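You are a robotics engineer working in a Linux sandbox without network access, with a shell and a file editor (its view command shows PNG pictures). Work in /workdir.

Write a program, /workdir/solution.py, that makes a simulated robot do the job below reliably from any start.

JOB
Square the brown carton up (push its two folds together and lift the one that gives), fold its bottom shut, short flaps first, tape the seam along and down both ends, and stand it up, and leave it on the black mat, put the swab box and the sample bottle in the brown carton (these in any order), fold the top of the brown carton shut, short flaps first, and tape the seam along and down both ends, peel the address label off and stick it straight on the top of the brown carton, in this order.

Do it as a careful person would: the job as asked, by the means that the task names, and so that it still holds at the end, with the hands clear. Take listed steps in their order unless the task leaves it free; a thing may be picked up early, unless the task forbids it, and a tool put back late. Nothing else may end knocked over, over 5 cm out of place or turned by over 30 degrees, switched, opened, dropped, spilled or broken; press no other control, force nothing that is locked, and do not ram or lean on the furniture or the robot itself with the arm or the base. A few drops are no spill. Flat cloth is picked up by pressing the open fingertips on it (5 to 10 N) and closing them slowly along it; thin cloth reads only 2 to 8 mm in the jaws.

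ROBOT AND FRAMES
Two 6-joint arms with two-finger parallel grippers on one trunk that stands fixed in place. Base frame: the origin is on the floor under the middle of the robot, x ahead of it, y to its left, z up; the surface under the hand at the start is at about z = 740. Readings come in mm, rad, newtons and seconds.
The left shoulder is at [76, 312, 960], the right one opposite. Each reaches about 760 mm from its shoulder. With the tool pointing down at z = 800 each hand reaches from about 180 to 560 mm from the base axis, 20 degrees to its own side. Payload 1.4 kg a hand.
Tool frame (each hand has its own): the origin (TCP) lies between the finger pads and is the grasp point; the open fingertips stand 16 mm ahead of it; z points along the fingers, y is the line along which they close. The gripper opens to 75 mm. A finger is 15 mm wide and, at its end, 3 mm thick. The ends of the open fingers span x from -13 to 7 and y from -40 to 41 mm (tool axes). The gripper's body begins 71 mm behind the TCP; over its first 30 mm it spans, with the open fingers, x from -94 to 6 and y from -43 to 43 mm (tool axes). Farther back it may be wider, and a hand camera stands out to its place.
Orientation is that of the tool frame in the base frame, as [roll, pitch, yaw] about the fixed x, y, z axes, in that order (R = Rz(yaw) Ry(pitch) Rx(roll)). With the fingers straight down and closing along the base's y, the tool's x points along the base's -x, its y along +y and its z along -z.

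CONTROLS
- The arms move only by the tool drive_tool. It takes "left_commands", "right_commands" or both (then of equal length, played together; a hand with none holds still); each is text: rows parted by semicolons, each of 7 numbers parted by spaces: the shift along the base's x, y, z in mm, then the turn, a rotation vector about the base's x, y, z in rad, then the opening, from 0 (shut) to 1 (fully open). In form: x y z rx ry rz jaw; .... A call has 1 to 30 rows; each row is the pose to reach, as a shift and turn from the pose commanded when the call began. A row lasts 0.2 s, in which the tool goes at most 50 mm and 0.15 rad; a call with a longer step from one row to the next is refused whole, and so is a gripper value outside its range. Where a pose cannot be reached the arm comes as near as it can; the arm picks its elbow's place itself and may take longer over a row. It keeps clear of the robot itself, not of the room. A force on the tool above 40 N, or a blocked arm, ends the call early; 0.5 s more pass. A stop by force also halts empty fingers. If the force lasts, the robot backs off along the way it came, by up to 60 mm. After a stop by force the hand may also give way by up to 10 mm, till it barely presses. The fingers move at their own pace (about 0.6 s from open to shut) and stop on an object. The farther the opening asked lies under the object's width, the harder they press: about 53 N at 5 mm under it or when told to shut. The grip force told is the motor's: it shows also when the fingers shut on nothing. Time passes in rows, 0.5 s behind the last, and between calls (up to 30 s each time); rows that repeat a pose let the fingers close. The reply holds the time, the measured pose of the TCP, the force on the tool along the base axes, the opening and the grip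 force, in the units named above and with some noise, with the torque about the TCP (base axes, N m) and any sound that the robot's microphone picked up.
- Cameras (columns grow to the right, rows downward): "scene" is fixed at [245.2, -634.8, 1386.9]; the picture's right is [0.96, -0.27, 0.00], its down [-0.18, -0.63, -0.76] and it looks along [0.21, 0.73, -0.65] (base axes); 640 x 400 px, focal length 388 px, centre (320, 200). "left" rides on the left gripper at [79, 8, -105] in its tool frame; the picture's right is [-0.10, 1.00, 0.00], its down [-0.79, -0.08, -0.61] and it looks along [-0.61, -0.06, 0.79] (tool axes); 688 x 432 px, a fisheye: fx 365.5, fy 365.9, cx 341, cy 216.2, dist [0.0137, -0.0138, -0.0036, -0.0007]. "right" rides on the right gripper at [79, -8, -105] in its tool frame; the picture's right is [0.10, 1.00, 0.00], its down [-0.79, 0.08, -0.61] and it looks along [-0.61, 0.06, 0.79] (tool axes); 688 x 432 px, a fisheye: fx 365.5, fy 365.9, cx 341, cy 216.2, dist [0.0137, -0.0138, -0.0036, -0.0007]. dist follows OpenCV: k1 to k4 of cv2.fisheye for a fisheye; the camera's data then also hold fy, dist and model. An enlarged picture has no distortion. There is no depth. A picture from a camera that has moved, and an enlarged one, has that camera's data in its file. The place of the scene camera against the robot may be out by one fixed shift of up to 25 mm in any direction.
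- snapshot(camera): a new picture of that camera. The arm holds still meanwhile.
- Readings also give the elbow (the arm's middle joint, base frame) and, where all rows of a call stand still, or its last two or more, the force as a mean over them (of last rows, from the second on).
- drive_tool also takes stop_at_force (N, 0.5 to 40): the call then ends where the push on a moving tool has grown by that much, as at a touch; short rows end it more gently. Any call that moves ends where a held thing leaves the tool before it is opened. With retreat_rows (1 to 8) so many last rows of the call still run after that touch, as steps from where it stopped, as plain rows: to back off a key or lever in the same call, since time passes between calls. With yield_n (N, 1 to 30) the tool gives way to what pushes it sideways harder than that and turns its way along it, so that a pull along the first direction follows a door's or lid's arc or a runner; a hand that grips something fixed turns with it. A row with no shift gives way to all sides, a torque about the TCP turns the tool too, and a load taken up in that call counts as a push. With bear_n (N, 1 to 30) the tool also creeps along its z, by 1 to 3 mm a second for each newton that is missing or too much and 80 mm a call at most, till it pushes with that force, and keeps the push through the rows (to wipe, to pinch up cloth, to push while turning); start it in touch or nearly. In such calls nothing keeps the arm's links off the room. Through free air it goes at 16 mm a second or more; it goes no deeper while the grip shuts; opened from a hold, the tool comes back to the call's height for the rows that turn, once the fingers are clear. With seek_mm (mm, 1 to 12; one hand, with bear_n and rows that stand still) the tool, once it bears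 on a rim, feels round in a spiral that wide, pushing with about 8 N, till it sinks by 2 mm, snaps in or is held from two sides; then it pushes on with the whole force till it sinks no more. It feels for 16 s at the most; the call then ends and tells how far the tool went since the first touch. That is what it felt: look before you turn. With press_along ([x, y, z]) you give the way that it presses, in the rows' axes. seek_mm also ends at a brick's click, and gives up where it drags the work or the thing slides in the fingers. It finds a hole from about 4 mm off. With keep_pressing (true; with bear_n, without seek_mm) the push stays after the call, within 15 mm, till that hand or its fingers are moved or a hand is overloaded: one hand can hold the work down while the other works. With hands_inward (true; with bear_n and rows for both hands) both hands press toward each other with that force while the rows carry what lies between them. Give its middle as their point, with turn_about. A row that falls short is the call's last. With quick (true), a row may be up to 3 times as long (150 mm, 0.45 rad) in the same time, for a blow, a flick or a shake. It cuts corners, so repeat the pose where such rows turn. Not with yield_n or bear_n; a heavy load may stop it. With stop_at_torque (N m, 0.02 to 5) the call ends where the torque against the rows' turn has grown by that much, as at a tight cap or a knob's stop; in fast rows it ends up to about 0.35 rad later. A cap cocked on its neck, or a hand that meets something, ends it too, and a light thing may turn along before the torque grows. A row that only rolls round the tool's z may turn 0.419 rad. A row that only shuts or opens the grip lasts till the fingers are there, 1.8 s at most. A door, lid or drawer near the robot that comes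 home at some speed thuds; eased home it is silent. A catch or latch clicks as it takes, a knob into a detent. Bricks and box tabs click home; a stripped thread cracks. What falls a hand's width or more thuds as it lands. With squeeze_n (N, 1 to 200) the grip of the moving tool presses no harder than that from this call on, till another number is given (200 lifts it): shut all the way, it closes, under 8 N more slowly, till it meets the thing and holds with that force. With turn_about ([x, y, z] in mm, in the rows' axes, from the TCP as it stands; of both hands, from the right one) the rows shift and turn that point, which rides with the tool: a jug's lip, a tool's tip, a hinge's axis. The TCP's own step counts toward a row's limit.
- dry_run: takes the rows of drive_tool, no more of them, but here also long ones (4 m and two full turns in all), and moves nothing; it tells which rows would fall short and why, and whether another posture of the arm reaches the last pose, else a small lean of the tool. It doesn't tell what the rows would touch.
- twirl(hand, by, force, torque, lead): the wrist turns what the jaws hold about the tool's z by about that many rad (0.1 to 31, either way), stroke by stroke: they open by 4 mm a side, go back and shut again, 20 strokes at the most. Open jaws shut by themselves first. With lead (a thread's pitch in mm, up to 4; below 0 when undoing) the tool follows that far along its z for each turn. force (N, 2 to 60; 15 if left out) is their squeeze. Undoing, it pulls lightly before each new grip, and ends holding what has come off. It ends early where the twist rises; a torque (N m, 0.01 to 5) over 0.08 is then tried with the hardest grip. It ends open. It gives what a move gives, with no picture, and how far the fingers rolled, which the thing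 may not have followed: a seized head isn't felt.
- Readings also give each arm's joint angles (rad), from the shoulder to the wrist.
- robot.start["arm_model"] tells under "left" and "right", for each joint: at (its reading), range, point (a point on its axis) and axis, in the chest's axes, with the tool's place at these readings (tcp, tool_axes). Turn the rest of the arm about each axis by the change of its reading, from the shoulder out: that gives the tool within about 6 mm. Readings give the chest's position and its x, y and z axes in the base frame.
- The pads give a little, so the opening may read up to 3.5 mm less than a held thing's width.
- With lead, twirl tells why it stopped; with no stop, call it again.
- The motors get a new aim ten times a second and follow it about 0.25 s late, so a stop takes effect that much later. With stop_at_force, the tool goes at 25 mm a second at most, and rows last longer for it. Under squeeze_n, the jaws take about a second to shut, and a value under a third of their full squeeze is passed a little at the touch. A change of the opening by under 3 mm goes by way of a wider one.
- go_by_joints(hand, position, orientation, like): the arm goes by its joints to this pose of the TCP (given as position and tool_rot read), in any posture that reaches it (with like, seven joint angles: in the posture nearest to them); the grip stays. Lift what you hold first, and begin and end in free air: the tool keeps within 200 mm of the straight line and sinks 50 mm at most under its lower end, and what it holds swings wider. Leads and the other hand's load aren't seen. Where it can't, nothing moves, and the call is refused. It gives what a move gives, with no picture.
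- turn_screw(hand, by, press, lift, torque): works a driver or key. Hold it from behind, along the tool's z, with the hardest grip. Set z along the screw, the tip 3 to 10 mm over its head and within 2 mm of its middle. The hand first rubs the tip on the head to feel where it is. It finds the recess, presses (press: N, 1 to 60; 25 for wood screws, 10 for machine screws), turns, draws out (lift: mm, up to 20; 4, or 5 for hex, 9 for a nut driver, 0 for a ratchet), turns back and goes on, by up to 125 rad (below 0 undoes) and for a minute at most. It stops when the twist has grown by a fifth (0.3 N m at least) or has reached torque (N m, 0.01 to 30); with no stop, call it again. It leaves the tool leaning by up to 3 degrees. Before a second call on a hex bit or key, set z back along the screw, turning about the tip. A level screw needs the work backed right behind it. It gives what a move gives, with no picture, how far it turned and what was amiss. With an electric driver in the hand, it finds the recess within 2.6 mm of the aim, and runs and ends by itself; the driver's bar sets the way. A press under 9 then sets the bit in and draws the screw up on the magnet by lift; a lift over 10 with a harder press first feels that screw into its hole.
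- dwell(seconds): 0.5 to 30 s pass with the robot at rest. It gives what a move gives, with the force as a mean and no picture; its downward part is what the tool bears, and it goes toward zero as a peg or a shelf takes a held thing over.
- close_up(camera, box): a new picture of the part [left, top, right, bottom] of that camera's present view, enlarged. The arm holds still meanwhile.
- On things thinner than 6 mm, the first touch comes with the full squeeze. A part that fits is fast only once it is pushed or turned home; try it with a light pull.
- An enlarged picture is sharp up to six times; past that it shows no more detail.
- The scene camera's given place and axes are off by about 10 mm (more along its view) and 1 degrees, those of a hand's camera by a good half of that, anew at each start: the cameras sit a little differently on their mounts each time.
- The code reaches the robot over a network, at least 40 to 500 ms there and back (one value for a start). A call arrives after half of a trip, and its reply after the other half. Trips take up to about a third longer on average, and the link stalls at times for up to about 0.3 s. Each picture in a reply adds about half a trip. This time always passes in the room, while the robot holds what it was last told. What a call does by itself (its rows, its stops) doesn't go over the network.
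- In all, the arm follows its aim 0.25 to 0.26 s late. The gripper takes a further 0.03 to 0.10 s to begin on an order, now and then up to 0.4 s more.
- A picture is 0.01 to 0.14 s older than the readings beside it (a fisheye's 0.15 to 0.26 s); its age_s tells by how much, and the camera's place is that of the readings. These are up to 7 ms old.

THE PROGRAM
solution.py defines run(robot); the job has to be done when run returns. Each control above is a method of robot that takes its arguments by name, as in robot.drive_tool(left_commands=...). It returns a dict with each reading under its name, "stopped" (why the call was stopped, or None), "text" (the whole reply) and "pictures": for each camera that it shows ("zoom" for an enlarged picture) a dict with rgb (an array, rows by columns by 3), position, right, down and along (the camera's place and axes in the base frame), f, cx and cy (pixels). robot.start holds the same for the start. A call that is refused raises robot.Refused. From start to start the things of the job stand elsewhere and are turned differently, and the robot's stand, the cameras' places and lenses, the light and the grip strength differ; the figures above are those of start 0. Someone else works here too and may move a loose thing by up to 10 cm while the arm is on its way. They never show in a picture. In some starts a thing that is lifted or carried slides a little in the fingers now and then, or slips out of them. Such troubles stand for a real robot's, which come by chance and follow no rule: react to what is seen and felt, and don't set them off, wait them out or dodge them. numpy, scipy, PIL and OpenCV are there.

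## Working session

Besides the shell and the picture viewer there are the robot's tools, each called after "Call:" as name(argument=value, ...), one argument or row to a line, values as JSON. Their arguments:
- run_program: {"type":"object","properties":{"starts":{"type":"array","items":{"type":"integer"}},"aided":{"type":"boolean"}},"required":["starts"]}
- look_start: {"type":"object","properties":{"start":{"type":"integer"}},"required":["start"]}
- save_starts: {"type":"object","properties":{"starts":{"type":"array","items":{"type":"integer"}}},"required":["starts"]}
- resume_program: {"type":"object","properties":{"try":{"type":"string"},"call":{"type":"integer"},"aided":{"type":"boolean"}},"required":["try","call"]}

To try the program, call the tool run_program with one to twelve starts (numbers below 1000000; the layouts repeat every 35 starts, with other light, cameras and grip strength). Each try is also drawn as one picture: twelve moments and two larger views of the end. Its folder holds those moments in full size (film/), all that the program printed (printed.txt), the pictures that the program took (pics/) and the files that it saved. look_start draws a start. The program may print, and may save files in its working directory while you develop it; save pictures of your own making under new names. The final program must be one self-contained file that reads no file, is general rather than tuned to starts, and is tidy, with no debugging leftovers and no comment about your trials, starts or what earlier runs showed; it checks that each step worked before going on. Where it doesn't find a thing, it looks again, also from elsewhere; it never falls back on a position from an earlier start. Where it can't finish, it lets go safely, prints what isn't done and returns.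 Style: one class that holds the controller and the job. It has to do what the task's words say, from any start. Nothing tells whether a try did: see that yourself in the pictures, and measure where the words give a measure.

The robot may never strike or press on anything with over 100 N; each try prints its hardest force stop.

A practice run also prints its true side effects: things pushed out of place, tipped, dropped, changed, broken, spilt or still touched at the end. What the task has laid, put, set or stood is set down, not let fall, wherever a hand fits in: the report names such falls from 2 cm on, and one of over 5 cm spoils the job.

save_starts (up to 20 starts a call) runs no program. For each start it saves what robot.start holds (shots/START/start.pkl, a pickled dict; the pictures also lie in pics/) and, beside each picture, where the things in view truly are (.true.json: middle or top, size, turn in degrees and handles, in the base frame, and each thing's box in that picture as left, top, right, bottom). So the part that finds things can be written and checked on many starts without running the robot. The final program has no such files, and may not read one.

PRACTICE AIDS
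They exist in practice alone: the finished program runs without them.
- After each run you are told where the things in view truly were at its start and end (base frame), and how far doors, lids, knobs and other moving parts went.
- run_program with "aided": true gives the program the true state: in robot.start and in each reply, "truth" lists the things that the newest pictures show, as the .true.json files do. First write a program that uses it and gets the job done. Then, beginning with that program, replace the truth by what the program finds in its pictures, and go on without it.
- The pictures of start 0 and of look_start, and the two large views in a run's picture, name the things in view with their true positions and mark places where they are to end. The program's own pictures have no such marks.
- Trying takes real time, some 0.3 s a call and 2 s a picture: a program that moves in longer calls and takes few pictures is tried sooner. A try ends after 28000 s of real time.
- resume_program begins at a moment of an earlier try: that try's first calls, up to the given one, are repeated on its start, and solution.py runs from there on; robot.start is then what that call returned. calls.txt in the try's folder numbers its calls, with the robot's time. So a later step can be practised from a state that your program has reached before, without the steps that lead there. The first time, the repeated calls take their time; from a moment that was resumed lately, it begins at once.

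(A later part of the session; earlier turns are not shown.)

```bash
cd /workdir && cat dev/lib.py dev/geo.py; for r in runs/0*; do echo $r $(wc -l < $r/solution.py) $(wc -l < $r/calls.txt); done
```

```text
import numpy as np, math, pickle, os, cv2
from scipy.spatial.transform import Rotation as Rot
np.set_printoptions(precision=1,suppress=True,linewidth=170)
A=lambda *a: np.array(a,float)
def unit(v):
    v=np.asarray(v,float); return v/np.linalg.norm(v)
def rv(v): return Rot.from_rotvec(np.asarray(v,float)).as_matrix()
def logR(R): return Rot.from_matrix(R).as_rotvec()
def rx(d): return rv([math.radians(d),0,0])
def ry(d): return rv([0,math.radians(d),0])
def rz(d): return rv([0,0,math.radians(d)])
DOWN=np.diag([-1.,1,-1])
def frame(z,x=None,y=None):
    z=unit(z)
    if x is not None:
        x=np.asarray(x,float); x=unit(x-z*(x@z)); y=np.cross(z,x)
    else:
        y=np.asarray(y,float); y=unit(y-z*(y@z)); x=np.cross(y,z)
    return np.c_[x,y,z]
H=('left','right')
KP=A(300,350,350,14,13,8)
class Kin:
    def __init__(s,m,chest=A(0,0,960)):
        k=[0,1,3,4,5,6]
        s.at=np.array(m['at'])[k]; s.lim=np.array(m['range'])[k]
        s.pt=np.array(m['point'])[k]+chest; s.ax=np.array([unit(m['axis'][i]) for i in k])
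        s.tcp=np.array(m['tcp'])+chest
        s.R=Rot.from_matrix(np.array(m['tool_axes']).T).as_matrix()
    def fk(s,q,full=False):
        R=np.eye(3);t=np.zeros(3);P=[];X=[]
        for i in range(6):
            P.append(R@s.pt[i]+t);X.append(R@s.ax[i])
            a=s.ax[i];th=q[i]-s.at[i]
            K=np.array([[0,-a[2],a[1]],[a[2],0,-a[0]],[-a[1],a[0],0]])
            Q=np.eye(3)+math.sin(th)*K+(1-math.cos(th))*K@K
            t=t+R@(s.pt[i]-Q@s.pt[i]);R=R@Q
        p=R@s.tcp+t;R=R@s.R
        if full: return p,R,np.array(P),np.array(X)
        return p,R
    def ik(s,p,R,q0=None,n=60):
        q=np.array(s.at if q0 is None else q0,float)
        for _ in range(n):
            pp,RR,P,X=s.fk(q,True)
            e=np.r_[p-pp,200*logR(R@RR.T)]
            if np.linalg.norm(e)<0.2:break
            J=np.r_[np.cross(X,pp-P).T,200*X.T]
            d=np.linalg.solve(J.T@J+100*np.eye(6),J.T@e)
            d*=min(1,0.4/(np.abs(d).max()+1e-9))
            q=np.clip(q+d,s.lim[:,0],s.lim[:,1])
        return q,np.linalg.norm(e)
    def margin(s,q): return np.minimum(q-s.lim[:,0],s.lim[:,1]-q)
class Dev:
    def __init__(s,robot,state=None):
        s.robot=robot; s.r=dict(robot.start); s.n=0; s.T={}
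        if state:
            d=pickle.load(open(state,'rb')); s.__dict__.update(d)
        else:
            s.kin={h:Kin(robot.start['arm_model'][h]) for h in H}
            s.scene={k:v for k,v in robot.start['pictures']['scene'].items() if k!='rgb'}
            s.cmd={h:s.pose(h) for h in H}; s.jaw={h:1.0 for h in H}
        s.upd(robot.start)
    def save(s,name='end'):
        pickle.dump({k:v for k,v in s.__dict__.items() if k!='robot'},open(name+'.pkl','wb'))
        print('SAVED',name,'call',s.n)
    def upd(s,r):
        for k,v in r.items():
            if k not in('pictures',): s.r[k]=v
        s.seen=set()
        for t in r.get('truth',[]) or []:
            s.T[t['name']]=t; s.seen.add(t['name'])
        return r
    def call(s,name,**kw):
        s.n+=1
        r=s.upd(getattr(s.robot,name)(**kw))
        known=('stops so far','time','left_','right_','chest','left joints allow','right joints allow','taken')
        for l in r['text'].split('\n'):
            if l and not l.startswith(known) and 'times; it has' not in l: print('   [%d] %s'%(s.n,l.split('; the commanded pose now')[0][:230]))
        return r
    def pose(s,h):
        return np.array(s.r[h+'_position']),Rot.from_euler('xyz',s.r[h+'_tool_rot']).as_matrix()
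    def q(s,h): return np.array(s.r[h+'_joint angles'])[[0,1,3,4,5,6]]
    def F(s,h): return np.array(s.r[h+'_ft_force'])
    def show(s,h,tag=''):
        p,R=s.pose(h)
        with open('data.pkl','ab') as f: pickle.dump((h,s.cmd[h],s.q(h),s.F(h),np.array(s.r[h+'_ft_torque']),s.kin[h],(p,R)),f)
        print('%s[%d t%.1f] %s p%s lag%s dR%s F%s M%s w%.1f g%.0f q%s'%(tag,s.n,s.r['time'],h[0],p,p-s.cmd[h][0],np.degrees(logR(R@s.cmd[h][1].T)),s.F(h),np.round(s.r[h+'_ft_torque'],2).tolist(),s.r[h+'_width'],s.r[h+'_gripper_force'],np.round(s.q(h),2).tolist()))
    def go(s,left=None,right=None,v=35,w=0.12,hold=0,**kw):
        """left/right: list of waypoints (p,R,jaw); None entries keep"""
        way={h:x for h,x in(('left',left),('right',right)) if x is not None}
        for h in way:
            if isinstance(way[h],tuple): way[h]=[way[h]]
        N=max(len(x) for x in way.values())
        rows={h:[] for h in way}; cur={h:(s.cmd[h][0],s.cmd[h][1],s.jaw[h]) for h in way}
        for i in range(N):
            nxt={};n=1
            for h in way:
                x=way[h][min(i,len(way[h])-1)]; x=tuple(x)+(None,)*(3-len(x))
                nxt[h]=tuple(cur[h][k] if x[k] is None else (np.asarray(x[k],float) if k<2 else x[k]) for k in range(3))
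                n=max(n,math.ceil(np.linalg.norm(nxt[h][0]-cur[h][0])/v-1e-6),math.ceil(np.linalg.norm(logR(nxt[h][1]@cur[h][1].T))/w-1e-6))
            for h in way:
                d=logR(nxt[h][1]@cur[h][1].T)
                for k in range(1,n+1):
                    f=k/n
                    rows[h].append((cur[h][0]+f*(nxt[h][0]-cur[h][0]),rv(f*d)@cur[h][1],cur[h][2]+f*(nxt[h][2]-cur[h][2])))
            cur=nxt
        for h in way: rows[h]+= [rows[h][-1]]*hold
        M=len(rows[h]); i=0
        while i<M:
            j=min(M,i+30)
            for h in way:
                for k in range(i,j):
                    if np.linalg.norm(logR(rows[h][k][1]@s.cmd[h][1].T))>2.9: j=k;break
            a={}
            for h in way:
                p0,R0=s.cmd[h]
                a[h+'_commands']=';'.join('%.2f %.2f %.2f %.4f %.4f %.4f %.3f'%(*(p-p0),*logR(R@R0.T),jw) for p,R,jw in rows[h][i:j])
            r=s.call('drive_tool',**a,**kw)
            for h in way:
                s.cmd[h]=rows[h][j-1][:2]; s.jaw[h]=rows[h][j-1][2]
            if 'out of reach' in r['text'] and not r['stopped']: r['stopped']='reach'
            if r['stopped']=='reach' and getattr(s,'strict',1): raise RuntimeError('reach')
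            if r['stopped']:
                pass
                for h in way: s.cmd[h]=s.pose(h)
                return r
            i=j
        return r
    def push(s,h,way,F,M=(0,0,0)):
        '''command that holds pose way while exerting F'''
        p,R,j=way; k=s.kin[h]; q,e=k.ik(p,R,s.q(h)); pp,RR,P,X=k.fk(q,True)
        tau=np.cross(X,(pp-P)/1000)@np.asarray(F,float)+X@np.asarray(M,float)
        p2,R2=k.fk(q+tau/KP)
        return (p+p2-pp,R2@RR.T@R,j)
    def snap(s,cam='scene'):
        return s.call('snapshot',camera=cam)['pictures'][cam]
    def zoom(s,cam,box):
        return s.call('close_up',camera=cam,box=[int(b) for b in box])['pictures']['zoom']
    def zoomat(s,p,rad=150):
        c=s.scene; d=np.asarray(p)-c['position']; z=d@c['along']
        u=c['cx']+c['f']*(d@c['right'])/z; v=c['cy']+c['f']*(d@c['down'])/z; r=c['f']*rad/z
        return s.zoom('scene',[max(0,u-1.6*r),max(0,v-r),min(640,u+1.6*r),min(400,v+r)])
    def carton(s,tag=''):
        o=[]
        for n,t in s.T.items():
            if n.startswith('brown carton ') and 'now' in t:
                w=n.split()[2:]; o.append(''.join(x[0] for x in w).upper()+('=' if n in s.seen else '~')+'%d'%t['now'])
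        t=s.T.get('brown carton')
        print(tag,'carton',(t['centre'],t['yaw'],t['tilt'],'' if 'brown carton' in s.seen else 'OLD') if t else None,' '.join(sorted(o)))
    def thing(s,n):
        print(n,{k:v for k,v in s.T.get(n,{}).items() if k not in('name','box')},'' if n in s.seen else 'OLD')

def tip(p,R,jaw=None):
    return (np.asarray(p,float)-R@A(-3,0,16),R,jaw)
def tolog():
    import sys
    sys.stdout=open('log.txt','w',buffering=1)
def hz(d,h,p,rad):
    pp,R=d.pose(h); s=1 if h=='left' else -1
    c=dict(position=pp+R@A(79,8*s,-105),right=R@A(-.1*s,1,0),down=R@A(-.79,-.08*s,-.61),along=R@A(-.61,-.06*s,.79),f=365.5,cx=341,cy=216)
    v=np.asarray(p)-c['position']; x,y,z=v@c['right'],v@c['down'],v@c['along']
    r=math.hypot(x,y); th=math.atan2(r,z); u=c['cx']+c['f']*th*x/r; w=c['cy']+c['f']*th*y/r; k=c['f']*rad/np.linalg.norm(v)
    d.zoom(h,[max(0,u-k),max(0,w-k),min(688,u+k),min(432,w+k)])
def ang(d): return d.T['brown carton left wall']['now']
def tipof(d,h):
    p,R=d.pose(h); return p+R@A(-3,0,16)
sind=lambda a: math.sin(math.radians(a))
cosd=lambda a: math.cos(math.radians(a))
def brief(d,tag=''):
    print(tag,'[%d]'%d.n,' '.join('%s%s F%s'%(h[0],tipof(d,h),d.F(h)) for h in H),end=' '); d.carton()
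GRIP=A(-75,-17,-3); ROLLER=A(141,-50,0)
def gun(P,G,jaw=0): return (np.asarray(P,float)+G@(GRIP-ROLLER),G@DOWN,jaw)
def roller(d,h='right'):
    p,R=d.pose(h); G=R@DOWN.T; return p-G@(GRIP-ROLLER)
def other(d,skip=('brown carton','black mat','swab','sample','green','blue','red tea')):
    for n,t in d.T.items():
        if n in d.seen and not n.startswith(skip): print('   T',n,{k:v for k,v in t.items() if k not in('name','box','size','handles')})
Z=A(0,0,1)
def Gof(beta,phi):
    T=A(cosd(beta),sind(beta),0); gx=T*cosd(phi)-Z*sind(phi); gy=-T*sind(phi)-Z*cosd(phi)
    return np.c_[gx,gy,np.cross(gx,gy)]
GRIP2=A(-52,-17,-3); FL=rz(180)@DOWN; COM=A(10,-5,0)
def gun2(d,P,G,F=(0,0,0),h='right'):
    F=np.asarray(F,float); W=A(0,0,4.3)
    return d.push(h,(np.asarray(P,float)+G@(GRIP2-ROLLER),G@FL,0),W+F,np.cross(G@(ROLLER-GRIP2)/1000,F)+np.cross(G@(COM-GRIP2)/1000,W))
def roller2(d,h='right'):
    p,R=d.pose(h); G=R@FL.T; return p-G@(GRIP2-ROLLER)
def lookat(d,h,target,pos,up=None):
    """tool pose whose camera sits at pos and looks at target, best joint margin"""
    s=1 if h=='left' else -1
    C=np.c_[A(-.1*s,1,0),A(-.79,-.08*s,-.61),A(-.61,-.06*s,.79)]; C=Rot.from_matrix(C).as_matrix()
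    a=unit(np.asarray(target,float)-pos); best=None; k=d.kin[h]
    for pitch in (8,20):
      for roll in range(0,360,20):
        W=frame(a,x=np.cross(a,A(.01,.02,1)))@rz(roll)@rx(-pitch); R=W@C.T; p=np.asarray(pos,float)-R@A(79,8*s,-105)
        q,e=k.ik(p,R,d.q(h),30); m=k.margin(q).min()-.15*np.abs(q-d.q(h)).max() if e<1 else -9
        if best is None or m>best[0]: best=(m,p,R)
    return best[1],best[2],None
def gunway(d,P,G,F=(0,0,0),h='right'):
    P0,G0,F0=getattr(d,'gs',None) or (roller2(d,h),d.pose(h)[1]@FL.T,np.zeros(3))
    r=logR(G@G0.T); n=max(1,int(np.ceil(np.linalg.norm(r)/.1))); F=np.asarray(F,float); P=np.asarray(P,float)
    d.gs=(P,G,F)
    return [gun2(d,P0+(P-P0)*f,rv(r*f)@G0,F0+(F-F0)*f,h) for f in np.arange(1,n+1)/n]
SG={'left':1,'right':-1}
def pinch(d,C,half,pit,F,yaw=0,tilt=58):
    Y=rz(yaw)@A(0,1,0); o={}
    for h,s in SG.items():
        R=rz(yaw)@ry(-pit)@rx(-s*tilt)@DOWN
        o[h]=d.push(h,tip(C+s*Y*half,R,0),-s*Y*F)
    return o
def both(d,L,**k): return d.go(left=[x['left'] for x in L],right=[x['right'] for x in L],**k)
def wristF(d,h,pt=A(0,0,16)):
    """force of the tool on its surroundings, at a point, from the wrist joints' torques (lateral part only)"""
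    k=d.kin[h]; pp,RR,P,X=k.fk(d.q(h),True)
    tau=np.cross(X,(pp-P)/1000)@d.F(h)+X@np.array(d.r[h+'_ft_torque'])
    J=np.cross(X,(pp+RR@pt-P)/1000); w=1/A(1.2,1.2,1.2,.12,.12,.1)
    return np.linalg.lstsq(J*w[:,None],tau*w,rcond=None)[0]
def st(d,tag):
    t=d.T['brown carton']; g=d.T['red tape gun']; w=[t['centre'],'' if 'brown carton' in d.seen else 'OLD']
    print(tag,'[%d]'%d.n,'rol',roller2(d),'F',d.F('right'),'C',w[:2],t['yaw'],t['tilt'],'fl',[d.T['brown carton %s bottom flap'%k]['now'] for k in('front','back')],'gun',g['yaw'],g['tilt'])
def roll(d,P,G,F=(0,0,0),n=None,v=10,hold=1,gain=.7,**kw):
    """servo step of the roller; n: contact normal (errors along it are not corrected)"""
    b=getattr(d,'gb',np.zeros(3)); P=np.asarray(P,float)
    r=d.go(right=gunway(d,P+b,G,F),v=v,hold=hold,**kw)
    e=P-roller2(d)
    if n is not None: n=np.asarray(n,float); e=e-n*(e@n)
    d.gb=b+gain*e
    return r
def pol(az,r,z,tilt,jaw=0):
    return tip(A(60+r*cosd(az),300+r*sind(az),z),rz(az)@ry(-tilt)@DOWN,jaw)
import sys; sys.path.insert(0,'/workdir/dev')
from lib import *
K=pickle.load(open('/workdir/runs/018_start3/gun.pkl','rb'))['kin']
def hand(jaw=0):
    S=[]
    for s in(1,-1):
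        for z,x0,x1,t in((14,-3,6,1.5),(6,-10,6,2),(-2,-17,6,2.5),(-12,-25,6,3.5),(-24,-33,4,5.5),(-38,-44,2,8),(-52,-75,0,11)):
            for x in np.linspace(x0,x1,int((x1-x0)/max(7,t*1.5))+2): S.append((x,s*(jaw*37.5+t),z,t))
    for x in np.linspace(-81,-3,5):
        for y in np.linspace(-29,29,4): S.append((x,y,-76,15))
    for z in(-105,-130,-155): S.append((-40,0,z,30))
    S.append((-78,0,-100,16))
    for x in(0,15,30,45,60,75): S.append((x,0,-125,7))
    S.append((93,0,-122,18))
    return np.array(S,float)
HS={}
def body(k,q,jaw=0):
    p,R,P,X=k.fk(q,True); j=round(jaw,1)
    if j not in HS: HS[j]=hand(j)
    h=HS[j]; S=[np.c_[p+h[:,:3]@R.T,h[:,3]]]
    W=p+R@A(-44,0,-185)
    for a,b,r,n in((P[1],P[2],42,6),(P[2],P[3],40,8),(P[3],W,34,3),(W,W+X[4]*70,33,3)):
        S.append(np.c_[np.linspace(a,b,n),np.full(n,r)])
    return np.vstack(S)
def gunballs(P,G):
    S=[(141,-50,z,12.5) for z in(-15,0,15)]+[(125,-30,z,7) for z in(-20,0,20)]+[(x,-17,0,17) for x in range(-140,-30,20)]
    S+=[(37+30*cosd(a),7.5+30*sind(a),0,31) for a in range(0,360,45)]+[(105,-30,0,22)]
    S=np.array(S,float); return np.c_[P+(S[:,:3]-ROLLER)@G.T,S[:,3]]
def gap(a,b): return (np.linalg.norm(a[:,None,:3]-b[None,:,:3],axis=2)-a[:,None,3]-b[None,:,3]).min()
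def boxgap(S,c,half,R=np.eye(3)):
    d=np.abs((S[:,:3]-c)@R)-half
    return (np.linalg.norm(np.maximum(d,0),axis=1)+np.minimum(d.max(1),0)-S[:,3]).min()
def solve(h,p,R,q0=None):
    k=K[h]; o=(-9,None)
    for s in ([q0] if q0 is not None else [])+[A(0,.5,1.6,.5,a,0) for a in(1.57,.8,2.3)]:
        q,e=k.ik(p,R,s,40); m=k.margin(q).min() if e<1 else -e/200
        if m>o[0]: o=(m,q)
        if m>0: break
    return o
def rack(S,M): return boxgap(S,A(M[0]+355,M[1]+680,1000),A(300,300,1000))
def plat(S): return boxgap(S[:-20],A(0,0,840),A(168,440,28))
H0=hand(0)
def touch(hinge,out,a,r,R,L=70,W=98):
    """tip position for pressing a flap folded in by a deg: shifts outward until the hand just clears the flap"""
    u=-out*sind(a)+Z*cosd(a); n=out*cosd(a)+Z*sind(a); B=np.c_[u,n,np.cross(u,n)]
    for off in np.arange(0,60,.5):
        t=hinge+u*r+n*off; p=t-R@A(1.5,0,16)
        S=np.c_[p+H0[:,:3]@R.T,H0[:,3]]
        if boxgap(S,hinge+u*L/2,A(L/2,1.75,W),B)>=0: break
    return p,off
runs/002_start1
runs/004_start12 20 9
runs/005_start3 25 30
runs/006_start3 24 20
runs/007_start3 25 19
runs/008_start3 16 13
runs/009_start3 18 16
runs/010_start3 20 26
runs/011_start3 23 53
runs/012_start3 37 8
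runs/013_start3 28 26
runs/014_start3 22 38
runs/015_start3 22 51
runs/016_start3 18 51
runs/017_start3 24 16
runs/018_start3 16 44
runs/019_start3 20 45
runs/020_start3 20 57
runs/021_start3 24 16
runs/022_start3 13 27
runs/023_start3 13 42
runs/024_start3 19 34
runs/025_start3 18 35
runs/026_start3 27 47
runs/027_start3 21 57
runs/028_start3 21 67
runs/029_start3 21 74
runs/030_start3 21 84
runs/031_start3 26 88
runs/032_start3 27 89
runs/033_start3 36 111
runs/034_start3 22 123
runs/035_start3 24 127
runs/036_start3 29 141
runs/037_start3 27 139
runs/038_start3 20 152
runs/039_start3 20 154
runs/040_start3 20 158
runs/041_start3 26 162
runs/042_start3 21 168
runs/043_start3 11 169
runs/044_start3 33 183
runs/045_start3 29 189
runs/046_start3 23 189
runs/047_start3 26 220
runs/048_start3 21 186
runs/049_start3 29 211
runs/050_start14 30 68
runs/050_start4 30 69
runs/050_start9 30 68
runs/051_start26 23 40
runs/052_start3 930
runs/053_start3 930 3
runs/054_start3 931 19bash: runs/002_start1/solution.py: No such file or directory
bash: runs/002_start1/calls.txt: No such file or directory
bash: runs/052_start3/calls.txt: No such file or directory
```

```bash
cd /workdir && for n in 013 014 026 027 032 033 034 036 037; do echo "#### $n"; cat runs/${n}_start3/solution.py | grep -v '^import\|^from'; done
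```

```text
#### 013
def run(robot):
    tolog()
    d=Dev(robot)
    zl=744.5;zr=745
    RL=rx(-35)@DOWN; RR=rx(18)@DOWN
    x,y=380,0
    d.go(left=tip((x,y+190,800),RL,0),right=tip((x,y-182,800),RR,0))
    d.go(left=tip((x,y+190,zl),RL,0),right=tip((x,y-182,zr),RR,0),v=15)
    for F,dz in [(4,0),(12,0),(12,20),(20,20),(28,20),(28,40),(10,50)]:
        d.go(left=d.push('left',tip((x,y+174-dz**2/400,zl+dz),RL,0),(0,-F,F*dz/340)),right=d.push('right',tip((x,y-173,zr),RR,0),(0,F,0)),v=8,w=.05,hold=1)
        brief(d,F)
    def diag(th): return math.sqrt(200**2+140**2+2*200*140*cosd(th))
    th=20; F=8
    for f in [.5,0]:
        hl=200*sind(th)*f; hr=140*sind(th)*(1-f); D=math.sqrt((diag(th)+7)**2-(hl-hr)**2)
        d.go(left=d.push('left',tip((x,y+D/2,zl+hl),rx(-25)@DOWN,0),(0,-F,0)),right=d.push('right',tip((x,y-D/2,zr+hr),RR,0),(0,F,0)),v=8,w=.05,hold=1); brief(d)
    yl=y+D/2
    def at(th,F):
        d.go(left=d.push('left',tip((x,yl,zl),rx(-25)@DOWN,0),(0,-F,0)),right=d.push('right',tip((x,yl-207-140*cosd(th),zr+140*sind(th)-min(12,th/4)),rx(18-th/9)@DOWN,0),(0,F,0)),v=8,w=.05,hold=1); brief(d,th)
    for th in [30,40,50,60,70,80,90]: at(th,3)
    d.zoomat(A(380,0,800),200)
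    d.save('sq90')
    for th in [80,70,60,50,40]: at(th,0)
    d.call('dwell',seconds=10); brief(d)
    d.zoomat(A(380,0,800),200)
    d.save('held')
#### 014
def run(robot):
    tolog()
    d=Dev(robot,'/workdir/runs/013_start3/sq90.pkl')
    x=380
    d.go(left=tip((x,200,790),rx(-25)@DOWN,0)); d.go(left=tip((x,300,930),DOWN,0)); brief(d)
    t0=tipof(d,'right'); a0=ang(d); R=d.pose('right')[1]
    def at(th,Fz=6):
        p=t0+140*A(0,-cosd(th)+cosd(a0),sind(th)-sind(a0))
        d.go(right=d.push('right',tip(p,R,0),(0,-Fz*cosd(th)*(th<90)+2,-Fz)),v=8,hold=1); brief(d,th)
    for th in [95,105,115,125,135]: at(th)
    d.zoomat(A(380,0,800),200)
    d.save('over')
    for th in [125,115,105,95]: at(th,3)
    p=d.cmd['right'][0]
    for k in [10,20,40,80]:
        d.go(right=(p+A(0,-k,k/3),),v=8,hold=1); brief(d)
    d.call('dwell',seconds=10); brief(d)
    d.call('dwell',seconds=30); brief(d)
    d.zoomat(A(380,0,800),200)
    d.save('held')
#### 026
SG={'left':1,'right':-1}
def pinch(d,C,half,pit,F,yaw=0,tilt=58):
    Y=rz(yaw)@A(0,1,0); o={}
    for h,s in SG.items():
        R=rz(yaw)@ry(-pit)@rx(-s*tilt)@DOWN
        o[h]=d.push(h,tip(C+s*Y*half,R,0),-s*Y*F)
    return o
def both(d,L,**k): return d.go(left=[x['left'] for x in L],right=[x['right'] for x in L],**k)
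def run(robot):
    tolog()
    d=Dev(robot,'/workdir/runs/014_start3/held.pkl')
    C=A(380,63,817)
    both(d,[pinch(d,C+A(0,0,110),135,20,0),pinch(d,C+A(0,0,50),125,55,0),pinch(d,C,118,55,0)]); brief(d)
    both(d,[pinch(d,C,103,55,0),pinch(d,C,103,55,7)],v=6,hold=2); brief(d); d.zoomat(C,170)
    E=A(430,-20,0); L=[]
    for f in np.linspace(0,1,10):
        th=80*f; z=742+121*sind(th)+73*cosd(th)+12
        L.append(pinch(d,A(*(C+(E-C)*f)[:2],z),103,55-th,7))
    both(d,L[:5],v=15,w=.08,hold=1); brief(d)
    both(d,L[5:],v=15,w=.08,hold=1); brief(d); d.zoomat(E+Z*860,170)
    both(d,[pinch(d,E+Z*861,103,-25,7)],v=5,hold=2); brief(d)
    both(d,[pinch(d,E+Z*861,103,-25,0),pinch(d,E+Z*861,125,-25,0)],v=8,hold=2); brief(d); d.zoomat(E+Z*860,170)
    for n in d.T:
        if 'flap' in n or 'wall' in n: print(n,d.T[n]['centre'])
    d.save('stood')
#### 027
def run(robot):
    tolog()
    d=Dev(robot,'/workdir/runs/026_start3/stood.pkl')
    C=A(417.5,-19.5,909.5)
    def sf(a,F,off=0,r=50):
        o={}
        for h,s in SG.items():
            u=A(0,-s*sind(a),cosd(a)); n=A(0,s*cosd(a),sind(a))
            R=ry(-8)@rx(-s*np.interp(a,[0,90,135],[50,25,18]))@DOWN
            o[h]=d.push(h,tip(C+A(-35,s*101.5,0)+u*r+n*(2.5+off),R,0),-n*F)
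        return o
    both(d,[sf(0,0,25)]); both(d,[sf(0,0,0)],v=8); brief(d)
    for a in (30,60,90):
        both(d,[sf(a-15,2),sf(a,2)],v=7,hold=2); brief(d,a)
    both(d,[sf(a,0) for a in(75,60,45,30,20)],v=7,hold=2); brief(d,'back')
    both(d,[sf(a,2) for a in(45,60,75,90,105,120)],v=7,hold=2); brief(d,120)
    both(d,[sf(a,2) for a in(135,145)],v=7,hold=2); brief(d,145)
    both(d,[sf(a,0) for a in(120,105,90,75,60)],v=7,hold=2); brief(d,'back'); d.zoomat(C,170)
    d.save('short')
#### 032
def run(robot):
    tolog()
    d=Dev(robot,'/workdir/runs/029_start3/short.pkl')
    C=A(420,-19.5,914.5); r=54
    RS={'right':ry(-15)@rx(38)@DOWN,'left':ry(-45)@rx(-25)@DOWN}
    SD={'left':-1,'right':1}
    tab={h:np.array([touch(C+A(s*71.5,0,0),A(s,0,0),a,r,RS[h])[0] for a in range(0,101,5)]) for h,s in SD.items()}
    def at(h,a): return A(*[np.interp(a,np.arange(0,101,5),tab[h][:,k]) for k in range(3)])
    def nrm(h,a): return A(SD[h]*cosd(a),0,sind(a))
    def lf(h,a,F,off=0): return d.push(h,(at(h,a)+nrm(h,a)*off,RS[h],0),-nrm(h,a)*F)
    def meas(h):
        p,R=d.pose(h); p=p+R@A(1.5,0,16)-RS[h]@A(1.5,0,16)
        aa=np.arange(0,100); return aa[np.argmin([np.linalg.norm(at(h,a)-p) for a in aa])]
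    d.go(left=[tip(C+A(-35,70,95),ry(-20)@rx(-30)@DOWN),tip(C+A(-95,60,95),RS['left']),lf('left',0,0,20)],right=[tip(C+A(-35,-70,95),ry(-15)@rx(35)@DOWN),tip(C+A(105,0,90),RS['right']),lf('right',0,0,18)])
    d.go(v=6,**{h:lf(h,0,0) for h in H}); brief(d)
    F={h:2. for h in H}; a=0
    for i in range(22):
        m={h:meas(h) for h in H}
        for h in H: F[h]=float(np.clip(F[h]+.15*(a-m[h]),0,14))
        if min(m.values())>=87: break
        a=min(90,min(m.values())+12)
        d.go(v=7,hold=1,**{h:lf(h,a,F[h]) for h in H})
        print('a',a,[meas(h) for h in H],np.round(list(F.values()),1),[wristF(d,h) for h in H]); brief(d)
    d.zoomat(C,150)
    d.call('dwell',seconds=6); brief(d); d.save('long')
#### 033
def run(robot):
    tolog()
    d=Dev(robot,'/workdir/runs/032_start3/long.pkl')
    C=A(418,-21,914.5); r=54
    RS={'right':ry(-15)@rx(38)@DOWN,'left':ry(-45)@rx(-25)@DOWN}
    SD={'left':-1,'right':1}
    def lf(h,a,F,off=0):
        n=A(SD[h]*cosd(a),0,sind(a))
        return d.push(h,(touch(C+A(SD[h]*71.5,0,0),A(SD[h],0,0),a,r,RS[h])[0]+n*off,RS[h],0),-n*F)
    d.go(v=7,left=lf('left',90,10),hold=20); brief(d)
    d.go(v=7,**{h:[lf(h,a,0,3) for a in(75,60,45,35)] for h in H}); brief(d,'back')
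    d.go(right=[(lf('right',35,0,3)[0]+A(0,0,45),None,0),(A(400,-200,980),ry(-15)@DOWN,1)],left=[(lf('left',35,0,3)[0]+A(-10,20,45),None,0)]); brief(d)
    RH=rz(-90)@ry(-45)@DOWN
    d.go(left=[tip(C+A(0,0,70),RH,.9)],hold=2); brief(d); d.snap('left')
    d.go(left=[tip(C+A(0,0,3),RH,.9),d.push('left',tip(C+A(0,0,3),RH,.9),(0,0,-20))],v=8,hold=2); brief(d)
    d.save('held')
    G=rz(10); C=A(414,-296,769)
    p=C+G@A(-75,-17,-3); R=G@DOWN
    d.go(right=[(p+A(0,0,160),R,.7),(p+A(0,0,40),R,.7)])
    d.go(right=(p,R,.7),v=15,hold=2); d.go(right=(p,R,0),hold=6)
    G=rz(72); C=A(440,-330,769); p2=C+G@A(-75,-17,-3); R2=G@DOWN
    d.go(right=[(p+A(0,0,70),R,0),(p2+A(0,0,70),R2,0),(p2+A(0,0,15),R2,0)])
    d.go(right=(p2,R2,0),v=5,hold=2); d.go(right=(p2,R2,.7),hold=3); d.thing('red tape gun')
    p3=C+G@GRIP2; R3=G@FL
    d.go(right=[(p2+A(0,0,110),R2,.7),(p2+A(0,0,110),DOWN,.7),(p3+A(0,0,110),R3,.7),(p3+A(0,0,40),R3,.7)])
    d.go(right=(p3,R3,.7),v=15,hold=2); d.go(right=(p3,R3,0),hold=6); d.thing('red tape gun')
    d.go(right=(p3+A(0,0,60),R3,0),v=15,hold=2)
    k=d.kin['right']; tgt=gun2(d,(418,-170,880),Gof(90,62)); q1,e=k.ik(tgt[0],tgt[1],A(.3,.5,1.6,-.8,1.5,0)); print(q1,e)
    d.go(right=(p3+A(0,0,200),R3,0)); q0=d.q('right')
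    way=[k.fk(q0+(q1-q0)*f)+(0,) for f in np.linspace(0,1,9)[1:]]
    for w in way: print(w[0],w[0]-(w[1]@FL.T)@(GRIP2-ROLLER))
    d.go(right=way,hold=2); d.show('right'); d.thing('red tape gun'); print(roller2(d)); brief(d)
    d.zoomat((418,-90,900),180); d.snap('left'); d.snap('right')
    d.save('hang')
#### 034
def st(d,tag):
    t=d.T['brown carton']; g=d.T['red tape gun']
    print(tag,'[%d]'%d.n,'rol',roller2(d),'F',d.F('right'),'L',tipof(d,'left'),d.F('left'),t['centre'],t['yaw'],t['tilt'],'gun',g['centre'],g['yaw'],g['tilt'])
def run(robot):
    tolog()
    d=Dev(robot,'/workdir/runs/033_start3/hang.pkl')
    C=A(416,-21,916); G=Gof(90,62); E=C[1]-103.5
    RH=rz(-90)@ry(-45)@DOWN
    def hold(Fy): return d.push('left',tip(C+A(0,0,0),RH,.9),(0,Fy,-22))
    d.go(right=gunway(d,(416,E-20,872),G),v=10); st(d,'near')
    d.go(right=gunway(d,(416,E-12.5,872),G,(0,9,0)),left=hold(-8),v=5,hold=8); st(d,'press'); other(d,('brown','black','swab','sample','green','blue','red t','address','label'))
    for z in(885,900,916):
        d.go(right=gunway(d,(416,E-12.5,z),G,(0,9,0)),v=5,hold=1); st(d,'up')
    for a in(30,60,90):
        n=A(0,-cosd(a),sind(a))
        d.go(right=gunway(d,A(416,E,916)+n*12.5,G,-n*9+A(0,2,0)),left=hold(-8*cosd(a)),v=5,hold=1); st(d,'edge')
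    d.go(right=gunway(d,(416,E+30,928.5),G,(0,2,-12)),v=5,hold=1); st(d,'top')
    d.go(right=gunway(d,(416,E+60,928.5),G,(0,2,-12)),v=5,hold=1); st(d,'top'); other(d,('brown','black','swab','sample','green','blue','red t','address','label'))
    d.snap('left'); d.zoomat((416,E,890),90)
    d.save('ontop')
#### 036
def run(robot):
    tolog()
    d=Dev(robot,'/workdir/runs/033_start3/hang.pkl')
    C=A(414,-21,916); G=Gof(90,62); E=C[1]-103.5; Y=A(0,1,0); X=414
    RH=rz(-90)@ry(-45)@DOWN
    d.go(left=d.push('left',tip(C+A(2,0,0),RH,.9),(0,0,-25)),v=5)
    roll(d,(X,E-25,865),G); st(d,'near')
    for F in(1,2,3,4,5,6):
        roll(d,(X,E-12.5,862),G,(0,F,0),Y,v=5,hold=3); st(d,'press %d'%F)
        r=roll(d,(X,E-12.5,880),G,(0,F,0),Y,v=5); st(d,'up')
        if 'heard: rip' in r['text']: break
    d.save('stuck')
    for z in(895,910):
        roll(d,(X,E-12.5,z),G,(0,F,1),Y,v=5); st(d,'up')
    for a in(30,60):
        n=A(0,-cosd(a),sind(a)); t=A(0,sind(a),cosd(a))
        roll(d,A(X,E,914)+n*12.5,G,-n*F+t*2,n,v=5); st(d,'edge')
    for y,f in ((5,3),(20,6),(40,10),(60,12)):
        roll(d,(X,E+y,926),G,(0,2,-f),Z,v=7); st(d,'top')
    d.zoomat((X,E,890),90)
    d.save('ontop')
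    d.go(left=[tip(C+A(0,0,25),RH,.9)],v=8); st(d,'let go')
    d.go(left=[tip(C+A(0,150,80),RH,.9),tip(A(280,260,960),rz(-70)@ry(-30)@DOWN,.9)]); st(d,'away')
    for y,phi in ((90,75),(120,88),(150,100),(175,110),(195,115)):
        roll(d,(X,E+y,926),Gof(90,phi),(0,2,-10),Z,v=10); st(d,'top')
    d.snap('left'); d.zoomat((X,0,890),120)
    d.save('farend')
#### 037
def run(robot):
    tolog()
    d=Dev(robot,'/workdir/runs/036_start3/stuck.pkl')
    C=A(414,-21,916); G=Gof(90,62); E=C[1]-103.5; Y=A(0,1,0); X=414; E2=E+207
    RH=rz(-90)@ry(-45)@DOWN
    roll(d,(X,E-12.5,903),G,(0,5,1),Y,v=5); st(d,'up')
    roll(d,(X,E-12.5,915),G,(0,0,2),Y,v=5); st(d,'up')
    roll(d,(X,E-10,935),G,(0,0,2),v=5); st(d,'up')
    roll(d,(X,E+18,935),G,(0,2,0),v=5); st(d,'over')
    for y,f in ((22,5),(45,6)):
        roll(d,(X,E+y,924),G,(0,2,-f),Z,v=7); st(d,'top')
    d.save('ontop')
    d.go(left=[tip(C+A(0,0,25),RH,.9)],v=8); st(d,'let go')
    d.go(left=[tip(C+A(0,150,80),RH,.9),tip(A(280,260,960),rz(-70)@ry(-30)@DOWN,.9)]); st(d,'away')
    for y,phi in ((75,75),(105,90),(135,105),(165,120),(190,130)):
        roll(d,(X,E+y,924),Gof(90,phi),(0,2,-7),Z,v=10); st(d,'top')
    d.snap('left')
    d.save('farend')
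    G=Gof(90,136)
    roll(d,(X,E+195,928),G,(0,2,0),v=7); st(d,'light')
    roll(d,(X,E2+18,928),G,(0,2,0),v=7); st(d,'past')
    for z in(915,900,885,870,855):
        roll(d,(X,E2+18,z),G,(0,0,-2),v=7); st(d,'down')
    d.snap('left')
    d.save('down')
```

```bash
cd /workdir && for n in 021 041 042 045 046 047 048 049; do echo "#### $n"; cat runs/${n}_start3/solution.py | grep -v '^import\|^from'; done; cat runs/051_start26/solution.py
```

```text
#### 021
def run(robot):
    tolog()
    d=Dev(robot)
    G=rz(10); C=A(414,-296,769)
    p=C+G@A(-75,-17,-3); R=G@DOWN
    d.go(right=[(p+A(0,0,160),R,.7),(p+A(0,0,40),R,.7)])
    d.go(right=(p,R,.7),v=15,hold=2); d.go(right=(p,R,0),hold=6)
    G=rz(72); C=A(440,-300,769); p2=C+G@A(-75,-17,-3); R2=G@DOWN
    d.go(right=[(p+A(0,0,70),R,0),(p2+A(0,0,70),R2,0),(p2+A(0,0,15),R2,0)])
    d.go(right=(p2,R2,0),v=5,hold=2); d.go(right=(p2,R2,.7),hold=3); d.thing('red tape gun')
    p3=C+G@GRIP2; R3=G@FL
    d.go(right=[(p2+A(0,0,110),R2,.7),(p2+A(0,0,110),DOWN,.7),(p3+A(0,0,110),R3,.7),(p3+A(0,0,40),R3,.7)]); d.snap('right')
    d.go(right=(p3,R3,.7),v=15,hold=2); d.go(right=(p3,R3,0),hold=6); d.show('right'); d.thing('red tape gun')
    d.go(right=(p3+A(0,0,60),R3,0),v=15,hold=2); d.show('right'); d.thing('red tape gun')
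    d.save('flip')
    k=d.kin['right']; tgt=gun2(d,(440,-90,830),Gof(120,120)); q1,e=k.ik(tgt[0],tgt[1],A(.5,.5,1.6,-.8,1.5,0)); print(q1,e)
    d.go(right=(p3+A(0,0,170),R3,0)); q0=d.q('right')
    way=[k.fk(q0+(q1-q0)*f)+(0,) for f in np.linspace(0,1,9)[1:]]
    for w in way: print(w[0],w[0]-(w[1]@FL.T)@(GRIP2-ROLLER))
    d.go(right=way,hold=2); d.show('right'); d.thing('red tape gun'); print(roller2(d))
    d.zoomat((440,-90,900),180)
    d.save('hang')
#### 041
def run(robot):
    tolog()
    d=Dev(robot,'/workdir/runs/038_start3/past.pkl'); d.strict=0
    C=A(414,-21,916); E=C[1]-103.5; Y=A(0,1,0); X=414; E2=E+207
    G=Gof(90,138); d.gb=d.gb+A(0,5,0); RL=rz(-38)@ry(-38)@DOWN
    roll(d,(X,E2+19,905),G,(0,0,-2),v=4,gain=.4); st(d,'down')
    W=[pol(40,300,1000,35),pol(30,330,1250,85),pol(-42,330,1270,85),pol(-42,440,1220,80),pol(-42,478,1080,65),tip(C+Z*40,RL)]
    d.go(left=W); st(d,'left'); 
    d.go(left=[tip(C,RL),d.push('left',tip(C,RL,0),(0,0,-20))],v=8,hold=2); d.show('left'); st(d,'held')
    d.zoomat(C+Z*80,250); d.save('held')
    for z in(903,890,876,862):
        roll(d,(X,E2+12,z),G,(0,-5.5,-2),Y,v=5,gain=.5); st(d,'down')
    roll(d,(X,E2+20,870),G,v=5,gain=.5); st(d,'off')
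    d.go(left=W[::-1][:4]); d.save('down')
    for phi in(128,122,116,110):
        r=roll(d,(X,E2+20,872),Gof(90,phi),v=7,gain=.4); st(d,'cut %d'%phi)
        if 'snap' in r['text']: break
    G=Gof(90,110)
    roll(d,(X,E2+60,880),G); st(d,'off')
    roll(d,(X,E2+50,960),G); st(d,'off')
    d.go(right=gunway(d,(X,-200,990),Gof(90,80))); st(d,'off')
    d.save('cut')
    p=lookat(d,'left',A(414,E2,890),A(340,240,960))
    d.go(left=[pol(-20,300,1100,50),p]); d.snap('left'); d.zoomat(A(X,E,900),70)
#### 042
def run(robot):
    tolog()
    d=Dev(robot,'/workdir/runs/041_start3/down.pkl'); d.strict=0
    X=414; st(d,'now'); c=d.T['brown carton']['centre']; E2=c[1]+103.5; X=c[0]+71.5
    d.go(left=[pol(-42,300,1320,90),pol(30,300,1320,90),pol(40,300,1000,35)])
    roll(d,(X,E2+32,874),Gof(90,130),v=7,gain=.6); st(d,'off')
    roll(d,(X,E2+32,874),Gof(90,112),v=7,gain=.6); st(d,'off')
    for y in(28,24,20,16,12,8):
        r=roll(d,(X,E2+y,874),Gof(90,112),v=4,gain=.4); st(d,'cut %d'%y)
        if 'snap' in r['text']: break
    G=Gof(90,105)
    roll(d,(X,E2+50,880),G); st(d,'off')
    roll(d,(X,E2+50,960),G); st(d,'off')
    d.go(right=gunway(d,(X,-200,990),Gof(90,80))); st(d,'off')
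    d.save('cut')
    p=lookat(d,'left',A(414,E2,890),A(340,220,960))
    d.go(left=[p]); d.snap('left')
    R=rz(-90)@ry(-40)@DOWN
    d.go(left=[pol(0,300,1050,35),tip(A(500,170,960),rz(-30)@ry(-30)@DOWN,1),tip(A(530,215,900),rz(-15)@ry(-35)@DOWN,1)]); d.snap('left'); other(d,('brown','black','green','blue','red t'))
#### 045
def run(robot):
    tolog()
    d=Dev(robot,'/workdir/runs/042_start3/cut.pkl'); d.strict=0
    G=rz(72); C=A(440,-330,769); p3=C+G@GRIP2; R3=G@FL
    k=d.kin['right']; q0=d.q('right'); q1,e=k.ik(p3+A(0,0,200),R3,A(0,.5,1.6,.5,1.57,1.5))
    d.go(right=[k.fk(q0+(q1-q0)*f)+(0,) for f in np.linspace(0,1,9)[1:]]+[(p3+A(0,0,30),R3,0)],hold=1)
    d.go(right=(p3,R3,0),v=5,hold=2)
    d.go(right=(p3,R3,.7),hold=3); d.go(right=[(p3+A(0,0,150),R3,.7),(A(380,-260,980),DOWN,0)])
    d.save('gundown')
    def P(C,half,pit,F): return pinch(d,C,half,pit,F,tilt=38)
    def br(t=''):
        c=d.T['brown carton']; print(t,d.n,tipof(d,'left'),tipof(d,'right'),d.F('left'),d.F('right'),c['centre'],c['yaw'],c['tilt'],'brown carton' in d.seen)
    def turn(C,E,top):
        both(d,[P(C,122,45,0)],hold=1); both(d,[P(C,103,45,0),P(C,103,45,8)],v=6,hold=2); br('pinch')
        for f in (.25,.5,.75,1):
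            both(d,[P(A(*(C+(E-C)*f)[:2],np.interp(f,[0,.5,1],[C[2],top,E[2]+15])),103,45-60*f,8)],v=12,w=.08,hold=1); br(f)
        both(d,[P(E-Z*3,103,-15,8)],v=5,hold=2); br('down')
        both(d,[P(E,103,-15,0),P(E,122,-15,0)],v=8,hold=2); br('off'); d.zoomat(E,170)
    C=A(411-40,-43,856)
    both(d,[P(C+A(0,0,110),135,20,0)])
    turn(C,A(430,-20,855),895)
    t=d.T['brown carton']['centre']
    turn(A(t[0]-35,t[1],815),A(400,0,830),865)
    both(d,[P(A(400,0,960),150,0,0)]); d.snap()
    for n in d.T:
        if 'top flap' in n or 'wall' in n or 'inside' in n: print(n,d.T[n].get('centre'),d.T[n].get('pivot'))
    d.save('upright')
#### 046
def run(robot):
    tolog()
    d=Dev(robot,'/workdir/runs/045_start3/gundown.pkl'); d.strict=0
    def P(C,half,pit,F): return pinch(d,C,half,pit,F,tilt=38)
    def br(t=''):
        c=d.T['brown carton']; print(t,d.n,tipof(d,'left'),tipof(d,'right'),d.F('left'),d.F('right'),c['centre'],c['yaw'],c['tilt'],'brown carton' in d.seen)
    def turn(C,E,top):
        both(d,[P(C,122,45,0)],hold=1); both(d,[P(C,103,45,0),P(C,103,45,8)],v=6,hold=2); br('pinch')
        for f,g,z in ((.3,.2,(C[2]+top)/2),(.7,.45,top),(1,1,top),(1,1,E[2]+20)):
            both(d,[P(A(*(C+(E-C)*f)[:2],z),103,45-60*g,8)],v=12,w=.08,hold=1); br(f)
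        both(d,[P(E-Z*5,103,-15,8)],v=5,hold=2); br('down')
        both(d,[P(E,103,-15,0),P(E,122,-15,0)],v=8,hold=2); br('off'); d.zoomat(E,170)
    C=A(411-40,-43,856)
    both(d,[P(C+A(0,0,110),135,20,0)])
    turn(C,A(420,-20,855),915)
    t=d.T['brown carton']['centre']
    turn(A(t[0]-37,t[1],813),A(400,0,832),872)
    both(d,[P(A(400,0,960),150,0,0)]); d.snap()
    for n in d.T:
        if 'top flap' in n or 'wall' in n or 'inside' in n: print(n,d.T[n].get('centre'),d.T[n].get('pivot'))
    d.save('upright')
#### 047
def run(robot):
    tolog()
    d=Dev(robot,'/workdir/runs/046_start3/upright.pkl'); d.strict=0
    def mv(p,R,j=None,n=2,**k):
        b=np.zeros(3)
        for i in range(n):
            d.go(left=(p+b,R,j),hold=1,**k); b=b+(p-d.pose('left')[0])*.8
    def fl(): return [d.T['brown carton %s top flap'%k]['now'] for k in('left','right','front','back')]
    C=A(392,-3.5,0)
    d.go(right=(A(300,-330,980),DOWN,0),left=(A(330,250,960),DOWN,1))
    R=rz(49)@DOWN; p=A(307,261,779)
    d.go(left=[(p+Z*150,R,1),(p+Z*45,R,1)]); mv(p,R,v=15); d.go(left=(None,None,0),hold=6,squeeze_n=25); d.show('left'); d.thing('swab box')
    R2=rz(-89)@DOWN; p2=C+A(17,0,790)
    d.go(left=[(A(307,261,985),R),(A(350,120,985),DOWN),(p2+Z*195,R2)],hold=1); d.show('left'); d.thing('swab box'); d.snap('left')
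    mv(p2+Z*120,R2); mv(p2+Z*40,R2,v=15); d.show('left'); print(fl()); mv(p2,R2,v=8,n=1); d.show('left');print(fl()); d.thing('swab box'); d.zoomat(C+Z*860,150)
    d.go(left=(None,None,.72),hold=3); d.go(left=(p2+Z*170,R2),v=20); d.thing('swab box'); print(fl()); d.carton()
    p=A(425,329,812); R=rz(-10)@DOWN
    d.go(left=[(A(380,200,980),DOWN,1),(p+Z*50,R,1)]); mv(p,R,v=15); d.go(left=(None,None,0),hold=6); d.show('left'); d.thing('sample bottle')
    R2=DOWN; p2=C+A(-38,0,821)
    d.go(left=[(A(380,300,1005),R),(p2+Z*185,R2)],hold=1); d.show('left'); d.thing('sample bottle'); d.snap('left')
    mv(p2+Z*110,R2); mv(p2+Z*40,R2,v=15); d.show('left'); print(fl()); mv(p2,R2,v=8,n=1); d.show('left');print(fl()); d.thing('sample bottle'); d.zoomat(C+Z*860,150)
    d.go(left=(None,None,.72),hold=3); d.go(left=(p2+Z*150,R2),v=20); d.thing('sample bottle'); print(fl()); d.carton()
    d.go(left=(A(430,30,990),rz(-40)@DOWN)); d.snap('left'); d.thing('swab box'); d.thing('sample bottle')
    d.save('loaded')
#### 048
def run(robot):
    tolog()
    d=Dev(robot,'/workdir/runs/045_start3/gundown.pkl')
    def mv(w,n=2,**k):
        p,R,j=w; b=np.zeros(3); B=np.eye(3)
        for i in range(n):
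            d.go(left=(p+b,B@R,j),hold=1,**k); pp,RR=d.pose('left'); b=b+(p-pp)*.8; B=rv(.8*logR(R@RR.T))@B
    def lb(t):
        c=d.T['address label']; print(t,d.n,tipof(d,'left'),d.F('left'),d.r['left_width'],c['centre'],c['size'],c['yaw'],c['tilt'],c['foot_top_z'],'address label' in d.seen)
    d.go(right=(A(230,-420,950),DOWN,0))
    R=ry(-48)@DOWN@rz(-90); E=A(483,275,815)
    d.go(left=[pol(0,300,1000,35,.4),tip(E+A(-30,0,120),R,.4),tip(E+A(-20,0,20),R,.4)])
    mv(tip(E+A(-15,0,0),R,.4),v=10); lb('pre'); d.snap('left')
    mv(tip(E+A(17,0,0),R,.4),v=6); lb('in'); d.zoomat(E+A(30,0,10),70)
    d.go(left=(None,None,0),hold=5); lb('shut'); d.zoomat(E+A(30,0,10),70); d.save('gripped')
    for s in (20,45,70,95,130):
        d.go(left=tip(E+A(17+.5*s,0,.87*s),R,0),v=6,hold=1); lb(s)
        if s in(45,95): d.zoomat(E+A(50,0,40),100)
    d.snap('left'); d.save('peeled')
#### 049
def run(robot):
    tolog()
    d=Dev(robot,'/workdir/runs/048_start3/peeled.pkl')
    def mv(h,w,n=2,**k):
        p,R,j=w; b=np.zeros(3); B=np.eye(3)
        for i in range(n):
            d.go(**{h:(p+b,B@R,j)},hold=1,**k); pp,RR=d.pose(h); b=b+(p-pp)*.8; B=rv(.8*logR(R@RR.T))@B
    def lb(t):
        c=d.T['address label']; print(t,d.n,tipof(d,'left'),d.F('left'),d.r['left_width'],c['centre'],c['yaw'],c['tilt'],c['foot_top_z'],'address label' in d.seen, d.T['brown carton']['centre'])
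    RL=lambda t: rz(-90)@ry(-t)@DOWN@rz(-90)
    C=A(411,-43,916); Y=A(0,1,0)
    d.go(left=[tip(A(470,250,980),rz(-20)@ry(-55)@DOWN@rz(-90)),tip(A(430,120,1010),rz(-70)@ry(-60)@DOWN@rz(-90)),tip(C+A(0,15,85),RL(62))],hold=1); lb('over')
    d.go(right=lookat(d,'right',C+A(0,0,20),A(250,-130,990))); d.snap('right')
    mv('left',tip(C+A(0,17,64),RL(62)),v=10); lb('near')
    for y,z in((19,50),(26,35),(33,20),(36,8)):
        d.go(left=tip(C+A(0,y,z),RL(62)),v=5,hold=2); lb(z)
        if z in(35,8): d.snap('right')
    d.save('laid')
    RR=rx(25)@DOWN
    d.go(right=[tip(C+A(0,-70,70),RR,0),tip(C+A(0,-35,15),RR,0)]); d.go(right=[tip(C+A(0,-35,0),RR,0),d.push('right',tip(C+A(0,-35,0),RR,0),(0,0,-10))],v=5,hold=3); lb('pressed')
    d.go(left=(None,None,.12),hold=3); lb('open'); d.snap('left')
    for y,z in((50,10),(65,12),(85,15),(110,30)):
        d.go(left=tip(C+A(0,y,z),RL(62)),v=4,hold=1); lb(y)
    d.snap('left'); d.save('free')
    d.go(left=tip(C+A(-30,230,60),RL(55)))
    d.go(right=[d.push('right',tip(C+A(0,y,0),RR,0),(0,1,-8)) for y in(-10,20,50)],v=6,hold=2); lb('wiped'); d.snap('left')
    d.go(right=tip(C+A(0,-50,80),RR,0)); lb('end'); d.snap('left')
import sys; sys.path.insert(0,'/workdir/dev')
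from geo import *
def run(robot):
    tolog()
    d=Dev(robot); d.strict=0; log=[]
    def cen():
        c=d.T['brown carton']; return A(*c['centre'][:2],0)+rz(c['yaw'])@A(70,0,0),c['yaw']
    def rec():
        for h in H:
            k=d.kin[h]; qc,_=k.ik(*d.cmd[h],d.q(h)); qr,_=k.ik(*d.pose(h),d.q(h)); log.append((h,qc,qr,d.q(h),d.F(h),d.r[h+'_ft_torque'],k.fk(d.q(h))[0]-d.pose(h)[0]))
    def P(C,a,z,F,T=0):
        return {h:d.push(h,tip(C+rz(a)@A(0,s*100,z),ry(-10)@rx(-s*12)@DOWN,0),A(0,0,-F)) for h,s in SG.items()}
    for F,a0,a1 in((6,35,-10),(12,35,-10),(3,20,-10)):
        C,yaw=cen()
        both(d,[P(C,a0,900,0)],hold=1); rec(); both(d,[P(C,a0,780,0)],hold=1); rec()
        both(d,[P(C,a0,753,0),P(C,a0,753,F)],v=8,hold=2); print(F,cen(),tipof(d,'left'),tipof(d,'right'),d.F('left'),d.F('right'))
        E=A(360,-40,0)
        both(d,[P(C+(E-C)*f,a0+(a1-a0)*f,753,F) for f in np.linspace(0,1,6)],v=8,hold=2); print('  ',cen(),tipof(d,'left'),tipof(d,'right'),d.F('left'),d.F('right'))
        both(d,[P(E,a1,800,0)],hold=1); rec(); print('  ',cen())
    rng=np.random.default_rng(0)
    for i in range(25):
        d.go(hold=1,**{h:(A(300,s*230,900)+rng.uniform(-40,40,3)*A(1,1,.6),rv(rng.uniform(-.2,.2,3))@ry(-15)@DOWN,0) for h,s in SG.items()}); rec()
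    pickle.dump(log,open('lag.pkl','wb'))
```

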